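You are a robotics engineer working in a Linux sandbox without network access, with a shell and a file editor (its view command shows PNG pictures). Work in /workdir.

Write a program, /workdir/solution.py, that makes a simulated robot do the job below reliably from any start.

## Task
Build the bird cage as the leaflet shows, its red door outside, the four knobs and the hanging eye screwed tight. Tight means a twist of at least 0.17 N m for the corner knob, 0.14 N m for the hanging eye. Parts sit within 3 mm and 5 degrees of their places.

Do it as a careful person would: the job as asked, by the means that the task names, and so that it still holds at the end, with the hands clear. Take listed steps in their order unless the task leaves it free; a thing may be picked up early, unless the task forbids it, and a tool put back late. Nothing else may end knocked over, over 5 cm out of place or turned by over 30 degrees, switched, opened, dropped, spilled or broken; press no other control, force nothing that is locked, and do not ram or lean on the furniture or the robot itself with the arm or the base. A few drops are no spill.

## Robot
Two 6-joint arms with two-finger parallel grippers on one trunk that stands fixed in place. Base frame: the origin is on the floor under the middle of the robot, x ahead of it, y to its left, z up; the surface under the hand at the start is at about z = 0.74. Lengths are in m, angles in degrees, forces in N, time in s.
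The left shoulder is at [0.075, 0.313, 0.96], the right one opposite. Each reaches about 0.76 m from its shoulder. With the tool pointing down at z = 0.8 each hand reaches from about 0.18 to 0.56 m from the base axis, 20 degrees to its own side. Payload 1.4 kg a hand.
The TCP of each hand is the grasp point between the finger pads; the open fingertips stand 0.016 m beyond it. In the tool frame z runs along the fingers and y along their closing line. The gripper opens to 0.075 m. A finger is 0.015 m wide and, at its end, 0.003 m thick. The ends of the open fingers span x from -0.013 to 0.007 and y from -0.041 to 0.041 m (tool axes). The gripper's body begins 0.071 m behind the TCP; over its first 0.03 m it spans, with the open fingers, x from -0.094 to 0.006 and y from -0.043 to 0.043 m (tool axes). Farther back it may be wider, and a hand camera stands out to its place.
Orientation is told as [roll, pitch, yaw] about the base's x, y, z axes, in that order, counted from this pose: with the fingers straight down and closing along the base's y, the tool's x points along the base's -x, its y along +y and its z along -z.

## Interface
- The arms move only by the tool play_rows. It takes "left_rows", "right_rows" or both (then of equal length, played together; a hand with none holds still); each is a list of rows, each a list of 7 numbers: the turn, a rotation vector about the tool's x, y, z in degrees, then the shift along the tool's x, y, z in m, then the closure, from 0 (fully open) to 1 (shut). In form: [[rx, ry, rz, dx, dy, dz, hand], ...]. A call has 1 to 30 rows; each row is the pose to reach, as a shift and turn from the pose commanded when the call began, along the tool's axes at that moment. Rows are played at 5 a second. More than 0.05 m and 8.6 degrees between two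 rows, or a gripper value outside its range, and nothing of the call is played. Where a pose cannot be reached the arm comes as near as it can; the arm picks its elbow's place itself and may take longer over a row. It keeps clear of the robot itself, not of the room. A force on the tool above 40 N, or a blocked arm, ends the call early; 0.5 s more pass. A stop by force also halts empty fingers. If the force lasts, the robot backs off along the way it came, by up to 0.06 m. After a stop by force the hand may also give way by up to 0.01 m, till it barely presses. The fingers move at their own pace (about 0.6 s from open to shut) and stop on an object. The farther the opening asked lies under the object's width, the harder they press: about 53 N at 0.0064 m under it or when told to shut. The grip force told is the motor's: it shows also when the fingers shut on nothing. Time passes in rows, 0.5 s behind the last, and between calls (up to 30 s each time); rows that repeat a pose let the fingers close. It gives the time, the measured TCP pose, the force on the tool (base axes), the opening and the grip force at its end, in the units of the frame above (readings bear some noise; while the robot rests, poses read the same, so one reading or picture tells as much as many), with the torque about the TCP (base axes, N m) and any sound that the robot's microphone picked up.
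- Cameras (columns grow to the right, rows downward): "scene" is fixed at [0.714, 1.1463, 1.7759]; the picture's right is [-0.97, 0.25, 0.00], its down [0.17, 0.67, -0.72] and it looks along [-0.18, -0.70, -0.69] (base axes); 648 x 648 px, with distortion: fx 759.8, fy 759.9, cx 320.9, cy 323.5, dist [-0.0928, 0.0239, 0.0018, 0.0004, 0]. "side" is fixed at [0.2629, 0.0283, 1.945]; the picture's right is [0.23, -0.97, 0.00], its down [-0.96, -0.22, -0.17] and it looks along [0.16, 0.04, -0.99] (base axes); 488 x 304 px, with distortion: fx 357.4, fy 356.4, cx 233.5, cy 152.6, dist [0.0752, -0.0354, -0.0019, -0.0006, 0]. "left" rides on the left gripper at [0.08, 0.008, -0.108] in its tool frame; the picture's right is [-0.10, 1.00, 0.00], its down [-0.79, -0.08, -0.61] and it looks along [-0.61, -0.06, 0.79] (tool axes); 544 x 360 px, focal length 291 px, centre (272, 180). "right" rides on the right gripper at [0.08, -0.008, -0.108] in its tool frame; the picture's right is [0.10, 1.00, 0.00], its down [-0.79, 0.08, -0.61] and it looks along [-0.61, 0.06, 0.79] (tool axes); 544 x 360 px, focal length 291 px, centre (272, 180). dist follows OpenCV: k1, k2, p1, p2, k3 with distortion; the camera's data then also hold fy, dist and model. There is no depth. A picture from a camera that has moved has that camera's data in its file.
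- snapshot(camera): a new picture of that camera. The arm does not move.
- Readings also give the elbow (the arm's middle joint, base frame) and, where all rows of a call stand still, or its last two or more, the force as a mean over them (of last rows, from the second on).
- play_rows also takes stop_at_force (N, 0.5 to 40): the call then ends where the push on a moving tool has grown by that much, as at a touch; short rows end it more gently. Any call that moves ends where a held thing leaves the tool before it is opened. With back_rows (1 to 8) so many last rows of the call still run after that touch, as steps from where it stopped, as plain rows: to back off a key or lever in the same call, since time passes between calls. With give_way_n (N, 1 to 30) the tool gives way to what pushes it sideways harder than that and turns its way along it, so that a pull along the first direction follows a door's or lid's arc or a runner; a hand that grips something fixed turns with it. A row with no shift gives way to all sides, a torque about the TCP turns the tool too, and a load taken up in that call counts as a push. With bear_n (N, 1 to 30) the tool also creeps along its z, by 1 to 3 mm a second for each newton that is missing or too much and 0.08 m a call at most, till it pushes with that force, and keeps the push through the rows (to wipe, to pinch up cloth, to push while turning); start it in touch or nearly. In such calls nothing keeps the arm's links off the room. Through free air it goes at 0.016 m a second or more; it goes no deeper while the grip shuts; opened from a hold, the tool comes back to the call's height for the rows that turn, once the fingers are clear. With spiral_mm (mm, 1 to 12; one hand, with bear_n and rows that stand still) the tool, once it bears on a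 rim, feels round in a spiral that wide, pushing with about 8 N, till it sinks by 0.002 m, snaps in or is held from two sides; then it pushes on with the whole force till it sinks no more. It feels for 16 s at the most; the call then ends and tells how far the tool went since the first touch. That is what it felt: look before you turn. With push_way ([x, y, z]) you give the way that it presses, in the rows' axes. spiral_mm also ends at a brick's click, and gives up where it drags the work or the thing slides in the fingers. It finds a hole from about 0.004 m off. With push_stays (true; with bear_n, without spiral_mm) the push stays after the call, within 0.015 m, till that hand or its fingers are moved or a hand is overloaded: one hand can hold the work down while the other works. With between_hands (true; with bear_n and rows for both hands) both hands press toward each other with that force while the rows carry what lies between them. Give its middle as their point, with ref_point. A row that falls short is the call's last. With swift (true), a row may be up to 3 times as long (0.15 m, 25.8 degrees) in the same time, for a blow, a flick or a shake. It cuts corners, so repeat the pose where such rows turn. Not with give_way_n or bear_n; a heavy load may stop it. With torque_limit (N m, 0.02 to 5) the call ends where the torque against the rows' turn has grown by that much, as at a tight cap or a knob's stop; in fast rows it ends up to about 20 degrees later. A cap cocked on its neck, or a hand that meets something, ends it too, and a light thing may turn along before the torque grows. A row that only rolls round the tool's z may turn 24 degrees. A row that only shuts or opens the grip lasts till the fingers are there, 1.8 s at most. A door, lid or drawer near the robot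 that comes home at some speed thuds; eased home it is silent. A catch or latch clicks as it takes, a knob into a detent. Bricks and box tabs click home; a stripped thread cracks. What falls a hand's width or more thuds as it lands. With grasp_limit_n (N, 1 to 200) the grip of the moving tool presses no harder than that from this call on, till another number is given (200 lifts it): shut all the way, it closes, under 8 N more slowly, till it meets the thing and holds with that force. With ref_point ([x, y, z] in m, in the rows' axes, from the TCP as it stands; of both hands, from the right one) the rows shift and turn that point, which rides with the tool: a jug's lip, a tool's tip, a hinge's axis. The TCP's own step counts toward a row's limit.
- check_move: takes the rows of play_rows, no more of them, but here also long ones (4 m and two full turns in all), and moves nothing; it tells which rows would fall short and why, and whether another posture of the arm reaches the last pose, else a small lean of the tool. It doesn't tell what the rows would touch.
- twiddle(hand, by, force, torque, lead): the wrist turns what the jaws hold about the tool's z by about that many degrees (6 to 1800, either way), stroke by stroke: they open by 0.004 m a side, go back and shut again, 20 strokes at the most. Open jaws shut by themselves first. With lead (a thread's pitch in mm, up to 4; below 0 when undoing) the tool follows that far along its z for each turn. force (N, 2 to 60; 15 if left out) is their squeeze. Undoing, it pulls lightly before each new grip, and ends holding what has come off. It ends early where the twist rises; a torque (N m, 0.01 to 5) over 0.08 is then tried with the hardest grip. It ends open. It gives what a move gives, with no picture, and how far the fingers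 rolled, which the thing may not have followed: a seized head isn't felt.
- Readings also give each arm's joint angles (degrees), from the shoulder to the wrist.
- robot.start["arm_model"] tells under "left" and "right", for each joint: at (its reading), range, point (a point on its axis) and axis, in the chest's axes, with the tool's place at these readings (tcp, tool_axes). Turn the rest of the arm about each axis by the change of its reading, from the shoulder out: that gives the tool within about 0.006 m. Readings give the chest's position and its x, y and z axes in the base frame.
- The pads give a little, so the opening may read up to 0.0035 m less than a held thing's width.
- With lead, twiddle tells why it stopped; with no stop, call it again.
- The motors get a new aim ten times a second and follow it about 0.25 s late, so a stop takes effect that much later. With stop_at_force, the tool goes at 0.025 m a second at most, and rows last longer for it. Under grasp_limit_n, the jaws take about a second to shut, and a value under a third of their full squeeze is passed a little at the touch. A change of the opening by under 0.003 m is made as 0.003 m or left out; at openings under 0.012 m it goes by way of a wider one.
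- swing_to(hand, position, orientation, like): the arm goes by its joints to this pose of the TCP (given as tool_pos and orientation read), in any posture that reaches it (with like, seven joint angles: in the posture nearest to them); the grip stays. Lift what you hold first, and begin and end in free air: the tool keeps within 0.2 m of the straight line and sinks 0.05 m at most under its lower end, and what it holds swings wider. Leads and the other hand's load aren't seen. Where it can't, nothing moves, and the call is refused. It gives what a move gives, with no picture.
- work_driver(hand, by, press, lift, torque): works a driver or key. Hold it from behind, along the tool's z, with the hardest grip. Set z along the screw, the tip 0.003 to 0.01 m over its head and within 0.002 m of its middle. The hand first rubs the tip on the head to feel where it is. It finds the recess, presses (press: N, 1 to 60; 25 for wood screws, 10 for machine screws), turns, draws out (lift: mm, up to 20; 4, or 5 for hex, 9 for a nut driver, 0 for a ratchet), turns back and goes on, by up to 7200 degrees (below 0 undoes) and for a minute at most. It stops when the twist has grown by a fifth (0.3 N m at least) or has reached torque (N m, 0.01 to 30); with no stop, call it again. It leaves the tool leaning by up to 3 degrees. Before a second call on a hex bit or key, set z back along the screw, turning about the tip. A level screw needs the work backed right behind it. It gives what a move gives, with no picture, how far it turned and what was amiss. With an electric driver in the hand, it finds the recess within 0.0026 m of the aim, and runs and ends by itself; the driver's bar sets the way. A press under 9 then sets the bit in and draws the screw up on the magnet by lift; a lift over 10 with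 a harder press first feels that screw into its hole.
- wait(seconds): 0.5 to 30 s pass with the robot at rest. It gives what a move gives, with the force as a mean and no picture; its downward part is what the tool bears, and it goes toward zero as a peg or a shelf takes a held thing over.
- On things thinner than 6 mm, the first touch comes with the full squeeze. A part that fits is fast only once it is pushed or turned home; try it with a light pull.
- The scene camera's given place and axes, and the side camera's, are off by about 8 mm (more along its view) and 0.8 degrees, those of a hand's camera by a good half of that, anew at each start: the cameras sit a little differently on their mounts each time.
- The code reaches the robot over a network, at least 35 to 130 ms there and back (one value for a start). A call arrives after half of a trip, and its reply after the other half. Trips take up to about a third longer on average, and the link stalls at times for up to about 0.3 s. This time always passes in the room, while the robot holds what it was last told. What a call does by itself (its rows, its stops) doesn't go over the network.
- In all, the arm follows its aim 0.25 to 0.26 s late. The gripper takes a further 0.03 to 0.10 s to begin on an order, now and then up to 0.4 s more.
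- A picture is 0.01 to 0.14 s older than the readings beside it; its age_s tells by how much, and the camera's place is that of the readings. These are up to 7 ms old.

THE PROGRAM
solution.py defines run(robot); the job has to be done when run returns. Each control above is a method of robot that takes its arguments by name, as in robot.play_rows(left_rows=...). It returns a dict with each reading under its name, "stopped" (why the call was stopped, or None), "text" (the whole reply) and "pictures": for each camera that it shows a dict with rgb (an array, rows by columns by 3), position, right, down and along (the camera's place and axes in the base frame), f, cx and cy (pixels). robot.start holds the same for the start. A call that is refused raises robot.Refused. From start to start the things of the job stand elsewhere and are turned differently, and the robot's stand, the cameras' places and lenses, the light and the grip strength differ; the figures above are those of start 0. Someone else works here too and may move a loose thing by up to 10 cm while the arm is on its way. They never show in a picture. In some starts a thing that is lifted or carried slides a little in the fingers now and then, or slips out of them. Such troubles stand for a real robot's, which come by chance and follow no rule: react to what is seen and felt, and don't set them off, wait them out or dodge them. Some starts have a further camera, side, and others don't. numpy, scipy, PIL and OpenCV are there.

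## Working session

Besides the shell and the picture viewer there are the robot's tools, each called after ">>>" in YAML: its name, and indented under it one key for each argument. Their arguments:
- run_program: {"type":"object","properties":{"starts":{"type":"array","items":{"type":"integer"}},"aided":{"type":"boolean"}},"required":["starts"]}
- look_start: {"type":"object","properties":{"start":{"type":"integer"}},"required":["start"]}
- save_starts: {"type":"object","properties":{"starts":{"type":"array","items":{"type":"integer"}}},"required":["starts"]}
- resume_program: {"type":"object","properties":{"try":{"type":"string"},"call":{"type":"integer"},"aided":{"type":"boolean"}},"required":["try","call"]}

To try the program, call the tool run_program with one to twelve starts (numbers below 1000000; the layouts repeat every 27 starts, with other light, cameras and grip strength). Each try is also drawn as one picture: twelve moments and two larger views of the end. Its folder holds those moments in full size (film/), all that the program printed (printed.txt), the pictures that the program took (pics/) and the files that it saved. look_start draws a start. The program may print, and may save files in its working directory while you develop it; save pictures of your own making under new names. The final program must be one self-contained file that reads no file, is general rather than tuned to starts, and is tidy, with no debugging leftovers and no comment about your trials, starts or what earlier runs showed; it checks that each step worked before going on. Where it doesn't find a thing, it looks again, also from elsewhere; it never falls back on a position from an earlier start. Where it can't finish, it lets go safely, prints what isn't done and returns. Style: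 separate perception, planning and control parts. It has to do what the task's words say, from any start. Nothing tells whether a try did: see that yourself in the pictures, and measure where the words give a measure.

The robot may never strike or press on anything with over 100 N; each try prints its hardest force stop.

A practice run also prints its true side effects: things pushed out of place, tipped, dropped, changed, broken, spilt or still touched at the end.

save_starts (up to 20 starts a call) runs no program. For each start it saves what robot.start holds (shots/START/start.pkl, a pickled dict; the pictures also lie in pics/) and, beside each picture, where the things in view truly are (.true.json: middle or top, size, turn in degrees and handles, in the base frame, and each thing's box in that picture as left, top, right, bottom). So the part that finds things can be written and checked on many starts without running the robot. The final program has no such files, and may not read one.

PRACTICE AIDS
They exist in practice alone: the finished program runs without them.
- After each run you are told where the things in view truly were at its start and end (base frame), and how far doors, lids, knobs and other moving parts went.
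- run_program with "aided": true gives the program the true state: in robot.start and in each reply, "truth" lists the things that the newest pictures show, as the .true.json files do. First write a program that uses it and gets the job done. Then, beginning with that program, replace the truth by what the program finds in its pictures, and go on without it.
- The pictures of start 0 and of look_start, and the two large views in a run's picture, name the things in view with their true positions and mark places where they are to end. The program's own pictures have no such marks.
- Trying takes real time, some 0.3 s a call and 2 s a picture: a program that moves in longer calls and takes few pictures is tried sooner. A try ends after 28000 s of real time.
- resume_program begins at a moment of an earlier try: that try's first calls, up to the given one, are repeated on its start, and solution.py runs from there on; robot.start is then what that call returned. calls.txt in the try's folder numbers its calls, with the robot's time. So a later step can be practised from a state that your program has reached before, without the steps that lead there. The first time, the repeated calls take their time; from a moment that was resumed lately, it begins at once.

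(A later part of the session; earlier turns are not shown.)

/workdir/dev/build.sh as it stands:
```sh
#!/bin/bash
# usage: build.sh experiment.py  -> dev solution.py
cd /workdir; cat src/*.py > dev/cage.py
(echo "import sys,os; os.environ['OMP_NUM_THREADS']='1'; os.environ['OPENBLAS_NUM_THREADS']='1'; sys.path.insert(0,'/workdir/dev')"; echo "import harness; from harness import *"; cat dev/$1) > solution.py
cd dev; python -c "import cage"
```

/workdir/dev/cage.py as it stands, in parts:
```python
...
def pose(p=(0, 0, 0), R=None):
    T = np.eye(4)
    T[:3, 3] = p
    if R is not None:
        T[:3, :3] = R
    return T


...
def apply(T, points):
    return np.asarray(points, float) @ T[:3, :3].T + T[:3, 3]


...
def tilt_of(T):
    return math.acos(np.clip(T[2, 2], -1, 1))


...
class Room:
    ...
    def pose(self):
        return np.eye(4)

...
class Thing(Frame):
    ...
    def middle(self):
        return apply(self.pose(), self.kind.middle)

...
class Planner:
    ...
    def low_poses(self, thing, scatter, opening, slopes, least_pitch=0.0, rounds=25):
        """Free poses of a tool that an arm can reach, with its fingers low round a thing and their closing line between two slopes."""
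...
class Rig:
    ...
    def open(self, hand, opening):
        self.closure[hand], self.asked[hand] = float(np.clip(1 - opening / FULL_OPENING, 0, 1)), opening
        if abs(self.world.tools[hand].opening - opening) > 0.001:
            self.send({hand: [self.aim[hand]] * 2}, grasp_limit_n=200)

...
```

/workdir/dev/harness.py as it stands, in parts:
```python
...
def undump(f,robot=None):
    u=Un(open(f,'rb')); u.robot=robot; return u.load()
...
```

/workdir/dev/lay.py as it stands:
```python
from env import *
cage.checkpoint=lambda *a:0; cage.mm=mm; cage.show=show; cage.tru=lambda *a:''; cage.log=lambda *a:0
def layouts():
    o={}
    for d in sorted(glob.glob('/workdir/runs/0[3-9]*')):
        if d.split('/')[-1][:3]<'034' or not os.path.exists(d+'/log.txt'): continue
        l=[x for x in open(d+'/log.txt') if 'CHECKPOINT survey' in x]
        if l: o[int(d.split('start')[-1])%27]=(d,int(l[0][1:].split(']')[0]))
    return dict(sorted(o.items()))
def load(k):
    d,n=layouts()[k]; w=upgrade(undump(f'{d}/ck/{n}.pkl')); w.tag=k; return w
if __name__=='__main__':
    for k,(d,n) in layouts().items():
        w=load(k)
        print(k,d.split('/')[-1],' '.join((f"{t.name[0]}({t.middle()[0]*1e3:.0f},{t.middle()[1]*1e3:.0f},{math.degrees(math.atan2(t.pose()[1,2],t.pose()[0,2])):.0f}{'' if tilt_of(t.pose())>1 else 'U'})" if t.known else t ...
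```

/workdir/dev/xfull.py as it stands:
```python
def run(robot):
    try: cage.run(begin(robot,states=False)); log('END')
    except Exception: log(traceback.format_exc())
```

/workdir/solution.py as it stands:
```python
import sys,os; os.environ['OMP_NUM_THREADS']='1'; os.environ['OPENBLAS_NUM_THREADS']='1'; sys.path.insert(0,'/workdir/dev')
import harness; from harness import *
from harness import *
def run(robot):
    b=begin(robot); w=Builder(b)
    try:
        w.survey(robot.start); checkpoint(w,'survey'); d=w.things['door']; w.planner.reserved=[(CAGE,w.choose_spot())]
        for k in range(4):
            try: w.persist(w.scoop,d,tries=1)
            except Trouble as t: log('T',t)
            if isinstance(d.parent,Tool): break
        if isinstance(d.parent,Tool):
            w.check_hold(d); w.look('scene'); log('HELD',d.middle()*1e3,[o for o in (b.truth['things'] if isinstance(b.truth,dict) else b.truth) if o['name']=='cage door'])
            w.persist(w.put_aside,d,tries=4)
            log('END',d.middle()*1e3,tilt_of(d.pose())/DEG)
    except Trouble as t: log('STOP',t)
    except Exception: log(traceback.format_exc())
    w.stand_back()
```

>>> run_program:
  starts: [123,150,177,204,132,159,186,133,112,115,122,149]
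  aided: true

```text
start 123: the program ran to its end; ended at 232 s after 57 calls; force stops 0; side effects: none; picture: runs/043_start123/film.png
truly, at the start (base frame, m): cage base middle [0.523, 0.155, 0.838], turned 13.0 degrees; cage floor insert middle [0.378, -0.158, 0.753], turned 5.0 degrees; short cage panel middle [0.45, 0.43, 0.823], turned -90.0 degrees; short cage panel middle [0.51, 0.43, 0.823], turned -90.0 degrees; doorway cage panel middle [0.565, 0.43, 0.823], turned -90.0 degrees; long cage panel middle [0.63, 0.43, 0.823], turned -90.0 degrees; cage door middle [0.737, 0.459, 0.745], turned 150.0 degrees; corner post middle [0.38, 0.515, 0.828], turned -90.0 degrees; corner post middle [0.38, 0.458, 0.828], turned -90.0 degrees; corner post middle [0.38, 0.401, 0.828], turned -90.0 degrees; corner post middle [0.38, 0.344, 0.828], turned -90.0 degrees; perch middle [0.43, 0.578, 0.787], turned -90.0 degrees; seed cup middle [0.383, -0.278, 0.755], turned -125.0 degrees; perch middle [0.51, 0.578, 0.787], turned -90.0 degrees; seed cup middle [0.361, -0.026, 0.755], turned -81.0 degrees; cage roof middle [0.644, -0.183, 0.771], turned 21.0 degrees
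truly, at the end (base frame, m): cage base middle [0.523, 0.155, 0.838], turned 13.0 degrees; cage floor insert middle [0.378, -0.158, 0.753], turned 5.0 degrees; short cage panel middle [0.45, 0.43, 0.823], turned -90.0 degrees; short cage panel middle [0.51, 0.43, 0.823], turned -90.0 degrees; doorway cage panel middle [0.565, 0.43, 0.823], turned -90.0 degrees; long cage panel middle [0.63, 0.43, 0.823], turned -90.0 degrees; cage door middle [0.737, 0.459, 0.745], turned 150.0 degrees; corner post middle [0.38, 0.515, 0.828], turned -90.0 degrees; corner post middle [0.38, 0.458, 0.828], turned -90.0 degrees; corner post middle [0.38, 0.401, 0.828], turned -90.0 degrees; corner post middle [0.38, 0.344, 0.828], turned -90.0 degrees; perch middle [0.43, 0.578, 0.787], turned -90.0 degrees; seed cup middle [0.317, -0.301, 0.755], turned -129.0 degrees; perch middle [0.51, 0.578, 0.787], turned -90.0 degrees; seed cup middle [0.361, -0.026, 0.755], turned -81.0 degrees; cage roof middle [0.644, -0.183, 0.771], turned 21.0 degrees

start 150: the program ran to its end; ended at 211 s after 53 calls; force stops 0; side effects: none; picture: runs/043_start150/film.png
truly, at the start (base frame, m): cage base middle [0.523, 0.156, 0.838], turned 13.0 degrees; cage floor insert middle [0.378, -0.158, 0.753], turned 5.0 degrees; short cage panel middle [0.45, 0.43, 0.823], turned -90.0 degrees; short cage panel middle [0.51, 0.43, 0.823], turned -90.0 degrees; doorway cage panel middle [0.565, 0.43, 0.823], turned -90.0 degrees; long cage panel middle [0.63, 0.43, 0.823], turned -90.0 degrees; cage door middle [0.737, 0.459, 0.745], turned 150.0 degrees; corner post middle [0.38, 0.515, 0.828], turned -90.0 degrees; corner post middle [0.38, 0.458, 0.828], turned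 -90.0 degrees; corner post middle [0.38, 0.401, 0.828], turned -90.0 degrees; corner post middle [0.38, 0.344, 0.828], turned -90.0 degrees; perch middle [0.43, 0.578, 0.787], turned -90.0 degrees; seed cup middle [0.383, -0.278, 0.755], turned -125.0 degrees; perch middle [0.51, 0.578, 0.787], turned -90.0 degrees; seed cup middle [0.361, -0.025, 0.755], turned -81.0 degrees; cage roof middle [0.644, -0.182, 0.771], turned 21.0 degrees
truly, at the end (base frame, m): cage base middle [0.523, 0.156, 0.838], turned 13.0 degrees; cage floor insert middle [0.378, -0.158, 0.753], turned 5.0 degrees; short cage panel middle [0.45, 0.43, 0.823], turned -90.0 degrees; short cage panel middle [0.51, 0.43, 0.823], turned -90.0 degrees; doorway cage panel middle [0.565, 0.43, 0.823], turned -90.0 degrees; long cage panel middle [0.63, 0.43, 0.823], turned -90.0 degrees; cage door middle [0.737, 0.459, 0.745], turned 150.0 degrees; corner post middle [0.38, 0.515, 0.828], turned -90.0 degrees; corner post middle [0.38, 0.458, 0.828], turned -90.0 degrees; corner post middle [0.38, 0.401, 0.828], turned -90.0 degrees; corner post middle [0.38, 0.344, 0.828], turned -90.0 degrees; perch middle [0.43, 0.578, 0.787], turned -90.0 degrees; seed cup middle [0.383, -0.278, 0.755], turned -125.0 degrees; perch middle [0.51, 0.578, 0.787], turned -90.0 degrees; seed cup middle [0.361, -0.025, 0.755], turned -81.0 degrees; cage roof middle [0.644, -0.182, 0.771], turned 21.0 degrees

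start 177: the program ran to its end; ended at 268 s after 66 calls; force stops 0; side effects: none; picture: runs/043_start177/film.png
truly, at the start (base frame, m): cage base middle [0.523, 0.156, 0.838], turned 13.0 degrees; cage floor insert middle [0.378, -0.158, 0.753], turned 5.0 degrees; short cage panel middle [0.45, 0.43, 0.823], turned -90.0 degrees; short cage panel middle [0.51, 0.43, 0.823], turned -90.0 degrees; doorway cage panel middle [0.565, 0.43, 0.823], turned -90.0 degrees; long cage panel middle [0.63, 0.43, 0.823], turned -90.0 degrees; cage door middle [0.737, 0.459, 0.745], turned 150.0 degrees; corner post middle [0.38, 0.515, 0.828], turned -90.0 degrees; corner post middle [0.38, 0.458, 0.828], turned -90.0 degrees; corner post middle [0.38, 0.401, 0.828], turned -90.0 degrees; corner post middle [0.38, 0.344, 0.828], turned -90.0 degrees; perch middle [0.43, 0.578, 0.787], turned -90.0 degrees; seed cup middle [0.383, -0.278, 0.755], turned -125.0 degrees; perch middle [0.51, 0.578, 0.787], turned -90.0 degrees; seed cup middle [0.361, -0.025, 0.755], turned -81.0 degrees; cage roof middle [0.644, -0.182, 0.771], turned 21.0 degrees
truly, at the end (base frame, m): cage base middle [0.523, 0.156, 0.838], turned 13.0 degrees; cage floor insert middle [0.378, -0.158, 0.753], turned 5.0 degrees; short cage panel middle [0.45, 0.43, 0.823], turned -90.0 degrees; short cage panel middle [0.51, 0.43, 0.823], turned -90.0 degrees; doorway cage panel middle [0.565, 0.43, 0.823], turned -90.0 degrees; long cage panel middle [0.63, 0.43, 0.823], turned -90.0 degrees; cage door middle [0.737, 0.459, 0.745], turned 150.0 degrees; corner post middle [0.38, 0.515, 0.828], turned -90.0 degrees; corner post middle [0.38, 0.458, 0.828], turned -90.0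 degrees; corner post middle [0.38, 0.401, 0.828], turned -90.0 degrees; corner post middle [0.38, 0.344, 0.828], turned -90.0 degrees; perch middle [0.43, 0.578, 0.787], turned -90.0 degrees; seed cup middle [0.383, -0.278, 0.755], turned -125.0 degrees; perch middle [0.51, 0.578, 0.787], turned -90.0 degrees; seed cup middle [0.361, -0.025, 0.755], turned -81.0 degrees; cage roof middle [0.644, -0.182, 0.771], turned 21.0 degrees

start 204: the program ran to its end; ended at 222 s after 56 calls; force stops 0; side effects: none; picture: runs/043_start204/film.png
truly, at the start (base frame, m): cage base middle [0.523, 0.156, 0.838], turned 13.0 degrees; cage floor insert middle [0.378, -0.158, 0.753], turned 5.0 degrees; short cage panel middle [0.45, 0.43, 0.823], turned -90.0 degrees; short cage panel middle [0.51, 0.43, 0.823], turned -90.0 degrees; doorway cage panel middle [0.565, 0.43, 0.823], turned -90.0 degrees; long cage panel middle [0.63, 0.43, 0.823], turned -90.0 degrees; cage door middle [0.737, 0.459, 0.745], turned 150.0 degrees; corner post middle [0.38, 0.515, 0.828], turned -90.0 degrees; corner post middle [0.38, 0.458, 0.828], turned -90.0 degrees; corner post middle [0.38, 0.401, 0.828], turned -90.0 degrees; corner post middle [0.38, 0.344, 0.828], turned -90.0 degrees; perch middle [0.43, 0.578, 0.787], turned -90.0 degrees; seed cup middle [0.383, -0.278, 0.755], turned -125.0 degrees; perch middle [0.51, 0.578, 0.787], turned -90.0 degrees; seed cup middle [0.361, -0.025, 0.755], turned -81.0 degrees; cage roof middle [0.644, -0.182, 0.771], turned 21.0 degrees
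truly, at the end (base frame, m): cage base middle [0.523, 0.156, 0.838], turned 13.0 degrees; cage floor insert middle [0.378, -0.158, 0.753], turned 5.0 degrees; short cage panel middle [0.45, 0.43, 0.823], turned -90.0 degrees; short cage panel middle [0.51, 0.43, 0.823], turned -90.0 degrees; doorway cage panel middle [0.565, 0.43, 0.823], turned -90.0 degrees; long cage panel middle [0.63, 0.43, 0.823], turned -90.0 degrees; cage door middle [0.737, 0.459, 0.745], turned 150.0 degrees; corner post middle [0.38, 0.515, 0.828], turned -90.0 degrees; corner post middle [0.38, 0.458, 0.828], turned -90.0 degrees; corner post middle [0.38, 0.401, 0.828], turned -90.0 degrees; corner post middle [0.38, 0.344, 0.828], turned -90.0 degrees; perch middle [0.43, 0.578, 0.787], turned -90.0 degrees; seed cup middle [0.383, -0.278, 0.755], turned -125.0 degrees; perch middle [0.51, 0.578, 0.787], turned -90.0 degrees; seed cup middle [0.361, -0.025, 0.755], turned -81.0 degrees; cage roof middle [0.644, -0.182, 0.771], turned 21.0 degrees

start 132: the program ran to its end; ended at 227 s after 57 calls; force stops 0; side effects: none; picture: runs/043_start132/film.png
truly, at the start (base frame, m): cage base middle [0.565, 0.146, 0.838], turned -24.0 degrees; cage floor insert middle [0.395, -0.135, 0.753], turned -90.0 degrees; short cage panel middle [0.45, 0.38, 0.823], turned -90.0 degrees; short cage panel middle [0.51, 0.38, 0.823], turned -90.0 degrees; doorway cage panel middle [0.565, 0.38, 0.823], turned -90.0 degrees; long cage panel middle [0.63, 0.38, 0.823], turned -90.0 degrees; cage door middle [0.743, 0.381, 0.745], turned -159.0 degrees; corner post middle [0.38, 0.465, 0.828], turned -90.0 degrees; corner post middle [0.38, 0.408, 0.828], turned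 -90.0 degrees; corner post middle [0.38, 0.351, 0.828], turned -90.0 degrees; corner post middle [0.38, 0.294, 0.828], turned -90.0 degrees; perch middle [0.43, 0.528, 0.787], turned -90.0 degrees; seed cup middle [0.402, -0.274, 0.755], turned 130.0 degrees; perch middle [0.51, 0.528, 0.787], turned -90.0 degrees; seed cup middle [0.525, -0.419, 0.755], turned 98.0 degrees; cage roof middle [0.594, -0.162, 0.771], turned 174.0 degrees
truly, at the end (base frame, m): cage base middle [0.565, 0.146, 0.838], turned -24.0 degrees; cage floor insert middle [0.395, -0.135, 0.753], turned -90.0 degrees; short cage panel middle [0.45, 0.38, 0.823], turned -90.0 degrees; short cage panel middle [0.51, 0.38, 0.823], turned -90.0 degrees; doorway cage panel middle [0.565, 0.38, 0.823], turned -90.0 degrees; long cage panel middle [0.63, 0.38, 0.823], turned -90.0 degrees; cage door middle [0.743, 0.381, 0.745], turned -159.0 degrees; corner post middle [0.38, 0.465, 0.828], turned -90.0 degrees; corner post middle [0.38, 0.408, 0.828], turned -90.0 degrees; corner post middle [0.38, 0.351, 0.828], turned -90.0 degrees; corner post middle [0.38, 0.294, 0.828], turned -90.0 degrees; perch middle [0.43, 0.528, 0.787], turned -90.0 degrees; seed cup middle [0.402, -0.274, 0.755], turned 130.0 degrees; perch middle [0.51, 0.528, 0.787], turned -90.0 degrees; seed cup middle [0.525, -0.419, 0.755], turned 98.0 degrees; cage roof middle [0.594, -0.162, 0.771], turned 174.0 degrees

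start 159: the program ran to its end; ended at 211 s after 55 calls; force stops 0; side effects: none; picture: runs/043_start159/film.png
truly, at the start (base frame, m): cage base middle [0.565, 0.146, 0.838], turned -24.0 degrees; cage floor insert middle [0.395, -0.135, 0.753], turned -90.0 degrees; short cage panel middle [0.45, 0.38, 0.823], turned -90.0 degrees; short cage panel middle [0.51, 0.38, 0.823], turned -90.0 degrees; doorway cage panel middle [0.565, 0.38, 0.823], turned -90.0 degrees; long cage panel middle [0.63, 0.38, 0.823], turned -90.0 degrees; cage door middle [0.743, 0.381, 0.745], turned -159.0 degrees; corner post middle [0.38, 0.465, 0.828], turned -90.0 degrees; corner post middle [0.38, 0.408, 0.828], turned -90.0 degrees; corner post middle [0.38, 0.351, 0.828], turned -90.0 degrees; corner post middle [0.38, 0.294, 0.828], turned -90.0 degrees; perch middle [0.43, 0.528, 0.787], turned -90.0 degrees; seed cup middle [0.403, -0.274, 0.755], turned 130.0 degrees; perch middle [0.51, 0.528, 0.787], turned -90.0 degrees; seed cup middle [0.525, -0.418, 0.755], turned 98.0 degrees; cage roof middle [0.594, -0.162, 0.771], turned 174.0 degrees
truly, at the end (base frame, m): cage base middle [0.565, 0.146, 0.838], turned -24.0 degrees; cage floor insert middle [0.395, -0.135, 0.753], turned -90.0 degrees; short cage panel middle [0.45, 0.38, 0.823], turned -90.0 degrees; short cage panel middle [0.51, 0.38, 0.823], turned -90.0 degrees; doorway cage panel middle [0.565, 0.38, 0.823], turned -90.0 degrees; long cage panel middle [0.63, 0.38, 0.823], turned -90.0 degrees; cage door middle [0.743, 0.381, 0.745], turned -159.0 degrees; corner post middle [0.38, 0.465, 0.828], turned -90.0 degrees; corner post middle [0.38, 0.408, 0.828], turned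 -90.0 degrees; corner post middle [0.38, 0.351, 0.828], turned -90.0 degrees; corner post middle [0.38, 0.294, 0.828], turned -90.0 degrees; perch middle [0.43, 0.528, 0.787], turned -90.0 degrees; seed cup middle [0.403, -0.274, 0.755], turned 130.0 degrees; perch middle [0.51, 0.528, 0.787], turned -90.0 degrees; seed cup middle [0.525, -0.418, 0.755], turned 98.0 degrees; cage roof middle [0.594, -0.162, 0.771], turned 174.0 degrees

start 186: the program ran to its end; ended at 216 s after 55 calls; force stops 0; side effects: none; picture: runs/043_start186/film.png
truly, at the start (base frame, m): cage base middle [0.565, 0.146, 0.838], turned -24.0 degrees; cage floor insert middle [0.395, -0.135, 0.753], turned -90.0 degrees; short cage panel middle [0.45, 0.38, 0.823], turned -90.0 degrees; short cage panel middle [0.51, 0.38, 0.823], turned -90.0 degrees; doorway cage panel middle [0.565, 0.38, 0.823], turned -90.0 degrees; long cage panel middle [0.63, 0.38, 0.823], turned -90.0 degrees; cage door middle [0.743, 0.381, 0.745], turned -159.0 degrees; corner post middle [0.38, 0.465, 0.828], turned -90.0 degrees; corner post middle [0.38, 0.408, 0.828], turned -90.0 degrees; corner post middle [0.38, 0.351, 0.828], turned -90.0 degrees; corner post middle [0.38, 0.294, 0.828], turned -90.0 degrees; perch middle [0.43, 0.528, 0.787], turned -90.0 degrees; seed cup middle [0.402, -0.274, 0.755], turned 130.0 degrees; perch middle [0.51, 0.528, 0.787], turned -90.0 degrees; seed cup middle [0.525, -0.419, 0.755], turned 98.0 degrees; cage roof middle [0.594, -0.162, 0.771], turned 174.0 degrees
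truly, at the end (base frame, m): cage base middle [0.565, 0.146, 0.838], turned -24.0 degrees; cage floor insert middle [0.395, -0.135, 0.753], turned -90.0 degrees; short cage panel middle [0.45, 0.38, 0.823], turned -90.0 degrees; short cage panel middle [0.51, 0.38, 0.823], turned -90.0 degrees; doorway cage panel middle [0.565, 0.38, 0.823], turned -90.0 degrees; long cage panel middle [0.63, 0.38, 0.823], turned -90.0 degrees; cage door middle [0.743, 0.381, 0.745], turned -159.0 degrees; corner post middle [0.38, 0.465, 0.828], turned -90.0 degrees; corner post middle [0.38, 0.408, 0.828], turned -90.0 degrees; corner post middle [0.38, 0.351, 0.828], turned -90.0 degrees; corner post middle [0.38, 0.294, 0.828], turned -90.0 degrees; perch middle [0.43, 0.528, 0.787], turned -90.0 degrees; seed cup middle [0.402, -0.274, 0.755], turned 130.0 degrees; perch middle [0.51, 0.528, 0.787], turned -90.0 degrees; seed cup middle [0.525, -0.419, 0.755], turned 98.0 degrees; cage roof middle [0.594, -0.162, 0.771], turned 174.0 degrees

start 133: the program ran to its end; ended at 212 s after 55 calls; force stops 0; side effects: none; picture: runs/043_start133/film.png
truly, at the start (base frame, m): cage base middle [0.513, 0.109, 0.838], turned -93.0 degrees; cage floor insert middle [0.393, -0.143, 0.753], turned -91.0 degrees; short cage panel middle [0.45, 0.38, 0.823], turned -90.0 degrees; short cage panel middle [0.51, 0.38, 0.823], turned -90.0 degrees; doorway cage panel middle [0.565, 0.38, 0.823], turned -90.0 degrees; long cage panel middle [0.63, 0.38, 0.823], turned -90.0 degrees; cage door middle [0.742, 0.382, 0.745], turned -179.0 degrees; corner post middle [0.38, 0.465, 0.828], turned -90.0 degrees; corner post middle [0.38, 0.408, 0.828],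 turned -90.0 degrees; corner post middle [0.38, 0.351, 0.828], turned -90.0 degrees; corner post middle [0.38, 0.294, 0.828], turned -90.0 degrees; perch middle [0.43, 0.528, 0.787], turned -90.0 degrees; seed cup middle [0.415, -0.387, 0.755], turned -148.0 degrees; perch middle [0.51, 0.528, 0.787], turned -90.0 degrees; seed cup middle [0.588, -0.295, 0.755], turned 14.0 degrees; cage roof middle [0.609, -0.134, 0.771], turned -171.0 degrees
truly, at the end (base frame, m): cage base middle [0.513, 0.109, 0.838], turned -93.0 degrees; cage floor insert middle [0.393, -0.143, 0.753], turned -91.0 degrees; short cage panel middle [0.45, 0.38, 0.823], turned -90.0 degrees; short cage panel middle [0.51, 0.38, 0.823], turned -90.0 degrees; doorway cage panel middle [0.565, 0.38, 0.823], turned -90.0 degrees; long cage panel middle [0.63, 0.38, 0.823], turned -90.0 degrees; cage door middle [0.742, 0.382, 0.745], turned -179.0 degrees; corner post middle [0.38, 0.465, 0.828], turned -90.0 degrees; corner post middle [0.38, 0.408, 0.828], turned -90.0 degrees; corner post middle [0.38, 0.351, 0.828], turned -90.0 degrees; corner post middle [0.38, 0.294, 0.828], turned -90.0 degrees; perch middle [0.43, 0.528, 0.787], turned -90.0 degrees; seed cup middle [0.415, -0.387, 0.755], turned -148.0 degrees; perch middle [0.51, 0.528, 0.787], turned -90.0 degrees; seed cup middle [0.588, -0.295, 0.755], turned 14.0 degrees; cage roof middle [0.609, -0.134, 0.771], turned -171.0 degrees

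start 112: the program ran to its end; ended at 260 s after 64 calls; force stops 0; side effects: none; picture: runs/043_start112/film.png
truly, at the start (base frame, m): cage base middle [0.569, 0.089, 0.838], turned -178.0 degrees; cage floor insert middle [0.31, -0.167, 0.753], turned -90.0 degrees; short cage panel middle [0.4, 0.33, 0.823], turned -90.0 degrees; short cage panel middle [0.46, 0.33, 0.823], turned -90.0 degrees; doorway cage panel middle [0.515, 0.33, 0.823], turned -90.0 degrees; long cage panel middle [0.58, 0.33, 0.823], turned -90.0 degrees; cage door middle [0.704, 0.353, 0.745], turned 49.0 degrees; corner post middle [0.33, 0.415, 0.828], turned -90.0 degrees; corner post middle [0.33, 0.358, 0.828], turned -90.0 degrees; corner post middle [0.33, 0.301, 0.828], turned -90.0 degrees; corner post middle [0.33, 0.244, 0.828], turned -90.0 degrees; perch middle [0.38, 0.478, 0.787], turned -90.0 degrees; seed cup middle [0.308, -0.313, 0.755], turned 147.0 degrees; perch middle [0.46, 0.478, 0.787], turned -90.0 degrees; seed cup middle [0.542, -0.408, 0.755], turned 128.0 degrees; cage roof middle [0.555, -0.183, 0.771], turned 179.0 degrees
truly, at the end (base frame, m): cage base middle [0.569, 0.089, 0.838], turned -178.0 degrees; cage floor insert middle [0.31, -0.167, 0.753], turned -90.0 degrees; short cage panel middle [0.4, 0.33, 0.823], turned -90.0 degrees; short cage panel middle [0.46, 0.33, 0.823], turned -90.0 degrees; doorway cage panel middle [0.515, 0.33, 0.823], turned -90.0 degrees; long cage panel middle [0.58, 0.33, 0.823], turned -90.0 degrees; cage door middle [0.704, 0.353, 0.745], turned 49.0 degrees; corner post middle [0.33, 0.415, 0.828], turned -90.0 degrees; corner post middle [0.33, 0.358, 0.828], turned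 -90.0 degrees; corner post middle [0.33, 0.301, 0.828], turned -90.0 degrees; corner post middle [0.33, 0.244, 0.828], turned -90.0 degrees; perch middle [0.38, 0.478, 0.787], turned -90.0 degrees; seed cup middle [0.308, -0.313, 0.755], turned 147.0 degrees; perch middle [0.46, 0.478, 0.787], turned -90.0 degrees; seed cup middle [0.542, -0.408, 0.755], turned 128.0 degrees; cage roof middle [0.555, -0.183, 0.771], turned 179.0 degrees

start 115: the program ran to its end; ended at 234 s after 59 calls; force stops 0; side effects: none; picture: runs/043_start115/film.png
truly, at the start (base frame, m): cage base middle [0.47, 0.065, 0.838], turned -90.0 degrees; cage floor insert middle [0.381, -0.195, 0.753], turned 110.0 degrees; short cage panel middle [0.4, 0.33, 0.823], turned -90.0 degrees; short cage panel middle [0.46, 0.33, 0.823], turned -90.0 degrees; doorway cage panel middle [0.515, 0.33, 0.823], turned -90.0 degrees; long cage panel middle [0.58, 0.33, 0.823], turned -90.0 degrees; cage door middle [0.68, 0.376, 0.745], turned 36.0 degrees; corner post middle [0.33, 0.415, 0.828], turned -90.0 degrees; corner post middle [0.33, 0.358, 0.828], turned -90.0 degrees; corner post middle [0.33, 0.301, 0.828], turned -90.0 degrees; corner post middle [0.33, 0.244, 0.828], turned -90.0 degrees; perch middle [0.38, 0.478, 0.787], turned -90.0 degrees; seed cup middle [0.355, -0.438, 0.755], turned -119.0 degrees; perch middle [0.46, 0.478, 0.787], turned -90.0 degrees; seed cup middle [0.459, -0.464, 0.755], turned -176.0 degrees; cage roof middle [0.593, -0.214, 0.771], turned 100.0 degrees
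truly, at the end (base frame, m): cage base middle [0.47, 0.065, 0.838], turned -90.0 degrees; cage floor insert middle [0.381, -0.195, 0.753], turned 110.0 degrees; short cage panel middle [0.4, 0.33, 0.823], turned -90.0 degrees; short cage panel middle [0.46, 0.33, 0.823], turned -90.0 degrees; doorway cage panel middle [0.515, 0.33, 0.823], turned -90.0 degrees; long cage panel middle [0.58, 0.33, 0.823], turned -90.0 degrees; cage door middle [0.68, 0.376, 0.745], turned 36.0 degrees; corner post middle [0.33, 0.415, 0.828], turned -90.0 degrees; corner post middle [0.33, 0.358, 0.828], turned -90.0 degrees; corner post middle [0.33, 0.301, 0.828], turned -90.0 degrees; corner post middle [0.33, 0.244, 0.828], turned -90.0 degrees; perch middle [0.38, 0.478, 0.787], turned -90.0 degrees; seed cup middle [0.355, -0.438, 0.755], turned -119.0 degrees; perch middle [0.46, 0.478, 0.787], turned -90.0 degrees; seed cup middle [0.459, -0.464, 0.755], turned -176.0 degrees; cage roof middle [0.593, -0.214, 0.771], turned 100.0 degrees

start 122: the program ran to its end; ended at 240 s after 58 calls; force stops 0; side effects: none; picture: runs/043_start122/film.png
truly, at the start (base frame, m): cage base middle [0.481, 0.085, 0.838], turned -93.0 degrees; cage floor insert middle [0.313, -0.248, 0.753], turned 82.0 degrees; short cage panel middle [0.4, 0.33, 0.823], turned -90.0 degrees; short cage panel middle [0.46, 0.33, 0.823], turned -90.0 degrees; doorway cage panel middle [0.515, 0.33, 0.823], turned -90.0 degrees; long cage panel middle [0.58, 0.33, 0.823], turned -90.0 degrees; cage door middle [0.71, 0.305, 0.745], turned -162.0 degrees; corner post middle [0.33, 0.415, 0.828], turned -90.0 degrees; corner post middle [0.33, 0.358, 0.828], turned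 -90.0 degrees; corner post middle [0.33, 0.301, 0.828], turned -90.0 degrees; corner post middle [0.33, 0.244, 0.828], turned -90.0 degrees; perch middle [0.38, 0.478, 0.787], turned -90.0 degrees; seed cup middle [0.474, -0.427, 0.755], turned 35.0 degrees; perch middle [0.46, 0.478, 0.787], turned -90.0 degrees; seed cup middle [0.277, -0.427, 0.755], turned 137.0 degrees; cage roof middle [0.551, -0.21, 0.771], turned 121.0 degrees
truly, at the end (base frame, m): cage base middle [0.481, 0.085, 0.838], turned -93.0 degrees; cage floor insert middle [0.313, -0.248, 0.753], turned 82.0 degrees; short cage panel middle [0.4, 0.33, 0.823], turned -90.0 degrees; short cage panel middle [0.46, 0.33, 0.823], turned -90.0 degrees; doorway cage panel middle [0.515, 0.33, 0.823], turned -90.0 degrees; long cage panel middle [0.58, 0.33, 0.823], turned -90.0 degrees; cage door middle [0.71, 0.305, 0.745], turned -162.0 degrees; corner post middle [0.33, 0.415, 0.828], turned -90.0 degrees; corner post middle [0.33, 0.358, 0.828], turned -90.0 degrees; corner post middle [0.33, 0.301, 0.828], turned -90.0 degrees; corner post middle [0.33, 0.244, 0.828], turned -90.0 degrees; perch middle [0.38, 0.478, 0.787], turned -90.0 degrees; seed cup middle [0.474, -0.427, 0.755], turned 35.0 degrees; perch middle [0.46, 0.478, 0.787], turned -90.0 degrees; seed cup middle [0.277, -0.427, 0.755], turned 137.0 degrees; cage roof middle [0.551, -0.21, 0.771], turned 121.0 degrees

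start 149: the program ran to its end; ended at 217 s after 57 calls; force stops 0; side effects: none; picture: runs/043_start149/film.png
truly, at the start (base frame, m): cage base middle [0.481, 0.085, 0.838], turned -93.0 degrees; cage floor insert middle [0.313, -0.248, 0.753], turned 82.0 degrees; short cage panel middle [0.4, 0.33, 0.823], turned -90.0 degrees; short cage panel middle [0.46, 0.33, 0.823], turned -90.0 degrees; doorway cage panel middle [0.515, 0.33, 0.823], turned -90.0 degrees; long cage panel middle [0.58, 0.33, 0.823], turned -90.0 degrees; cage door middle [0.71, 0.305, 0.745], turned -162.0 degrees; corner post middle [0.33, 0.415, 0.828], turned -90.0 degrees; corner post middle [0.33, 0.358, 0.828], turned -90.0 degrees; corner post middle [0.33, 0.301, 0.828], turned -90.0 degrees; corner post middle [0.33, 0.244, 0.828], turned -90.0 degrees; perch middle [0.38, 0.478, 0.787], turned -90.0 degrees; seed cup middle [0.474, -0.427, 0.755], turned 35.0 degrees; perch middle [0.46, 0.478, 0.787], turned -90.0 degrees; seed cup middle [0.277, -0.427, 0.755], turned 137.0 degrees; cage roof middle [0.551, -0.21, 0.771], turned 121.0 degrees
truly, at the end (base frame, m): cage base middle [0.481, 0.085, 0.838], turned -93.0 degrees; cage floor insert middle [0.313, -0.248, 0.753], turned 82.0 degrees; short cage panel middle [0.4, 0.33, 0.823], turned -90.0 degrees; short cage panel middle [0.46, 0.33, 0.823], turned -90.0 degrees; doorway cage panel middle [0.515, 0.33, 0.823], turned -90.0 degrees; long cage panel middle [0.58, 0.33, 0.823], turned -90.0 degrees; cage door middle [0.71, 0.305, 0.745], turned -162.0 degrees; corner post middle [0.33, 0.415, 0.828], turned -90.0 degrees; corner post middle [0.33, 0.358, 0.828], turned -90.0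 degrees; corner post middle [0.33, 0.301, 0.828], turned -90.0 degrees; corner post middle [0.33, 0.244, 0.828], turned -90.0 degrees; perch middle [0.38, 0.478, 0.787], turned -90.0 degrees; seed cup middle [0.474, -0.427, 0.755], turned 35.0 degrees; perch middle [0.46, 0.478, 0.787], turned -90.0 degrees; seed cup middle [0.277, -0.427, 0.755], turned 137.0 degrees; cage roof middle [0.551, -0.21, 0.771], turned 121.0 degrees
```

```bash
cd /workdir/runs; grep -v "^    see" 043_start150/log.txt | tail -12 | cut -c1-200;  grep -v "^    see" 043_start132/log.txt | tail -8 | cut -c1-200
```

```text
[49] scoops 0
[49] TROUBLE no finger gets under the door
[50] T no finger gets under the door
[50] scoops 0
[50] TROUBLE no finger gets under the door
[51] T no finger gets under the door
[51] scoops 0
[51] TROUBLE no finger gets under the door
[52] T no finger gets under the door
[52] scoops 0
[52] TROUBLE no finger gets under the door
[53] T no finger gets under the door
[54] TROUBLE no finger gets under the door
[55] T no finger gets under the door
[55] scoops 0
[55] TROUBLE no finger gets under the door
[56] T no finger gets under the door
[56] scoops 0
[56] TROUBLE no finger gets under the door
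[57] T no finger gets under the door
```

```bash
cd /workdir/dev; grep -c "scoops 0" ../runs/043*/log.txt | tr '\n' ' '; grep -h "scoops\|Error" ../runs/043*/log.txt | sort -k3 | awk '{print $2,$3}' | uniq -c; cat > t8.py <<'EOF'
from fake import *
for d in sorted(glob.glob('/workdir/runs/043*')):
    n=[int(x[1:].split(']')[0]) for x in open(d+'/log.txt') if 'CHECKPOINT survey' in x][0]
    w=undump(f'{d}/ck/{n}.pkl'); t=w.things['door']; T=t.pose()
    print(d[-3:],(t.middle()*1e3).round(),round(tilt_of(T)/DEG),T[2,:3], round(apply(T,t.kind.points)[:,2].min()*1e3,1), sum(1 for _ in itertools.islice(w.planner.low_poses(t,.035,.03,(.78,1),1.,2),5000)))
EOF
python t8.py
```

```text
../runs/043_start112/log.txt:4 ../runs/043_start115/log.txt:4 ../runs/043_start122/log.txt:0 ../runs/043_start123/log.txt:4 ../runs/043_start132/log.txt:4 ../runs/043_start133/log.txt:4 ../runs/043_start149/log.txt:0 ../runs/043_start150/log.txt:4 ../runs/043_start159/log.txt:4 ../runs/043_start177/log.txt:4 ../runs/043_start186/log.txt:4 ../runs/043_start204/log.txt:4      40 scoops 0
      2 scoops 1
      5 scoops 2
      1 scoops 3
112 [704. 354. 744.] 69 [0.   0.93 0.36] 740.0 30
115 [678. 372. 744.] 69 [0.   0.93 0.36] 740.0 5
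122 [711. 304. 744.] 69 [0.   0.93 0.36] 740.0 67
123 [738. 460. 744.] 69 [0.   0.93 0.36] 740.0 0
132 [740. 379. 744.] 69 [0.   0.93 0.36] 740.0 0
133 [742. 384. 744.] 69 [0.   0.93 0.36] 740.0 0
149 [709. 306. 744.] 69 [0.   0.93 0.36] 740.0 46
150 [736. 464. 744.] 69 [0.   0.93 0.36] 740.0 0
159 [737. 386. 744.] 69 [0.   0.93 0.36] 740.0 0
177 [735. 456. 744.] 69 [0.   0.93 0.36] 740.0 0
186 [741. 378. 744.] 69 [0.   0.93 0.36] 740.0 0
204 [735. 458. 744.] 69 [0.   0.93 0.36] 740.0 0
```

```bash
cd /workdir/dev; ./build.sh xfull.py; free -m | head -2
```

```text
               total        used        free      shared  buff/cache   available
Mem:            3984         443        3224          13         588        3540
```

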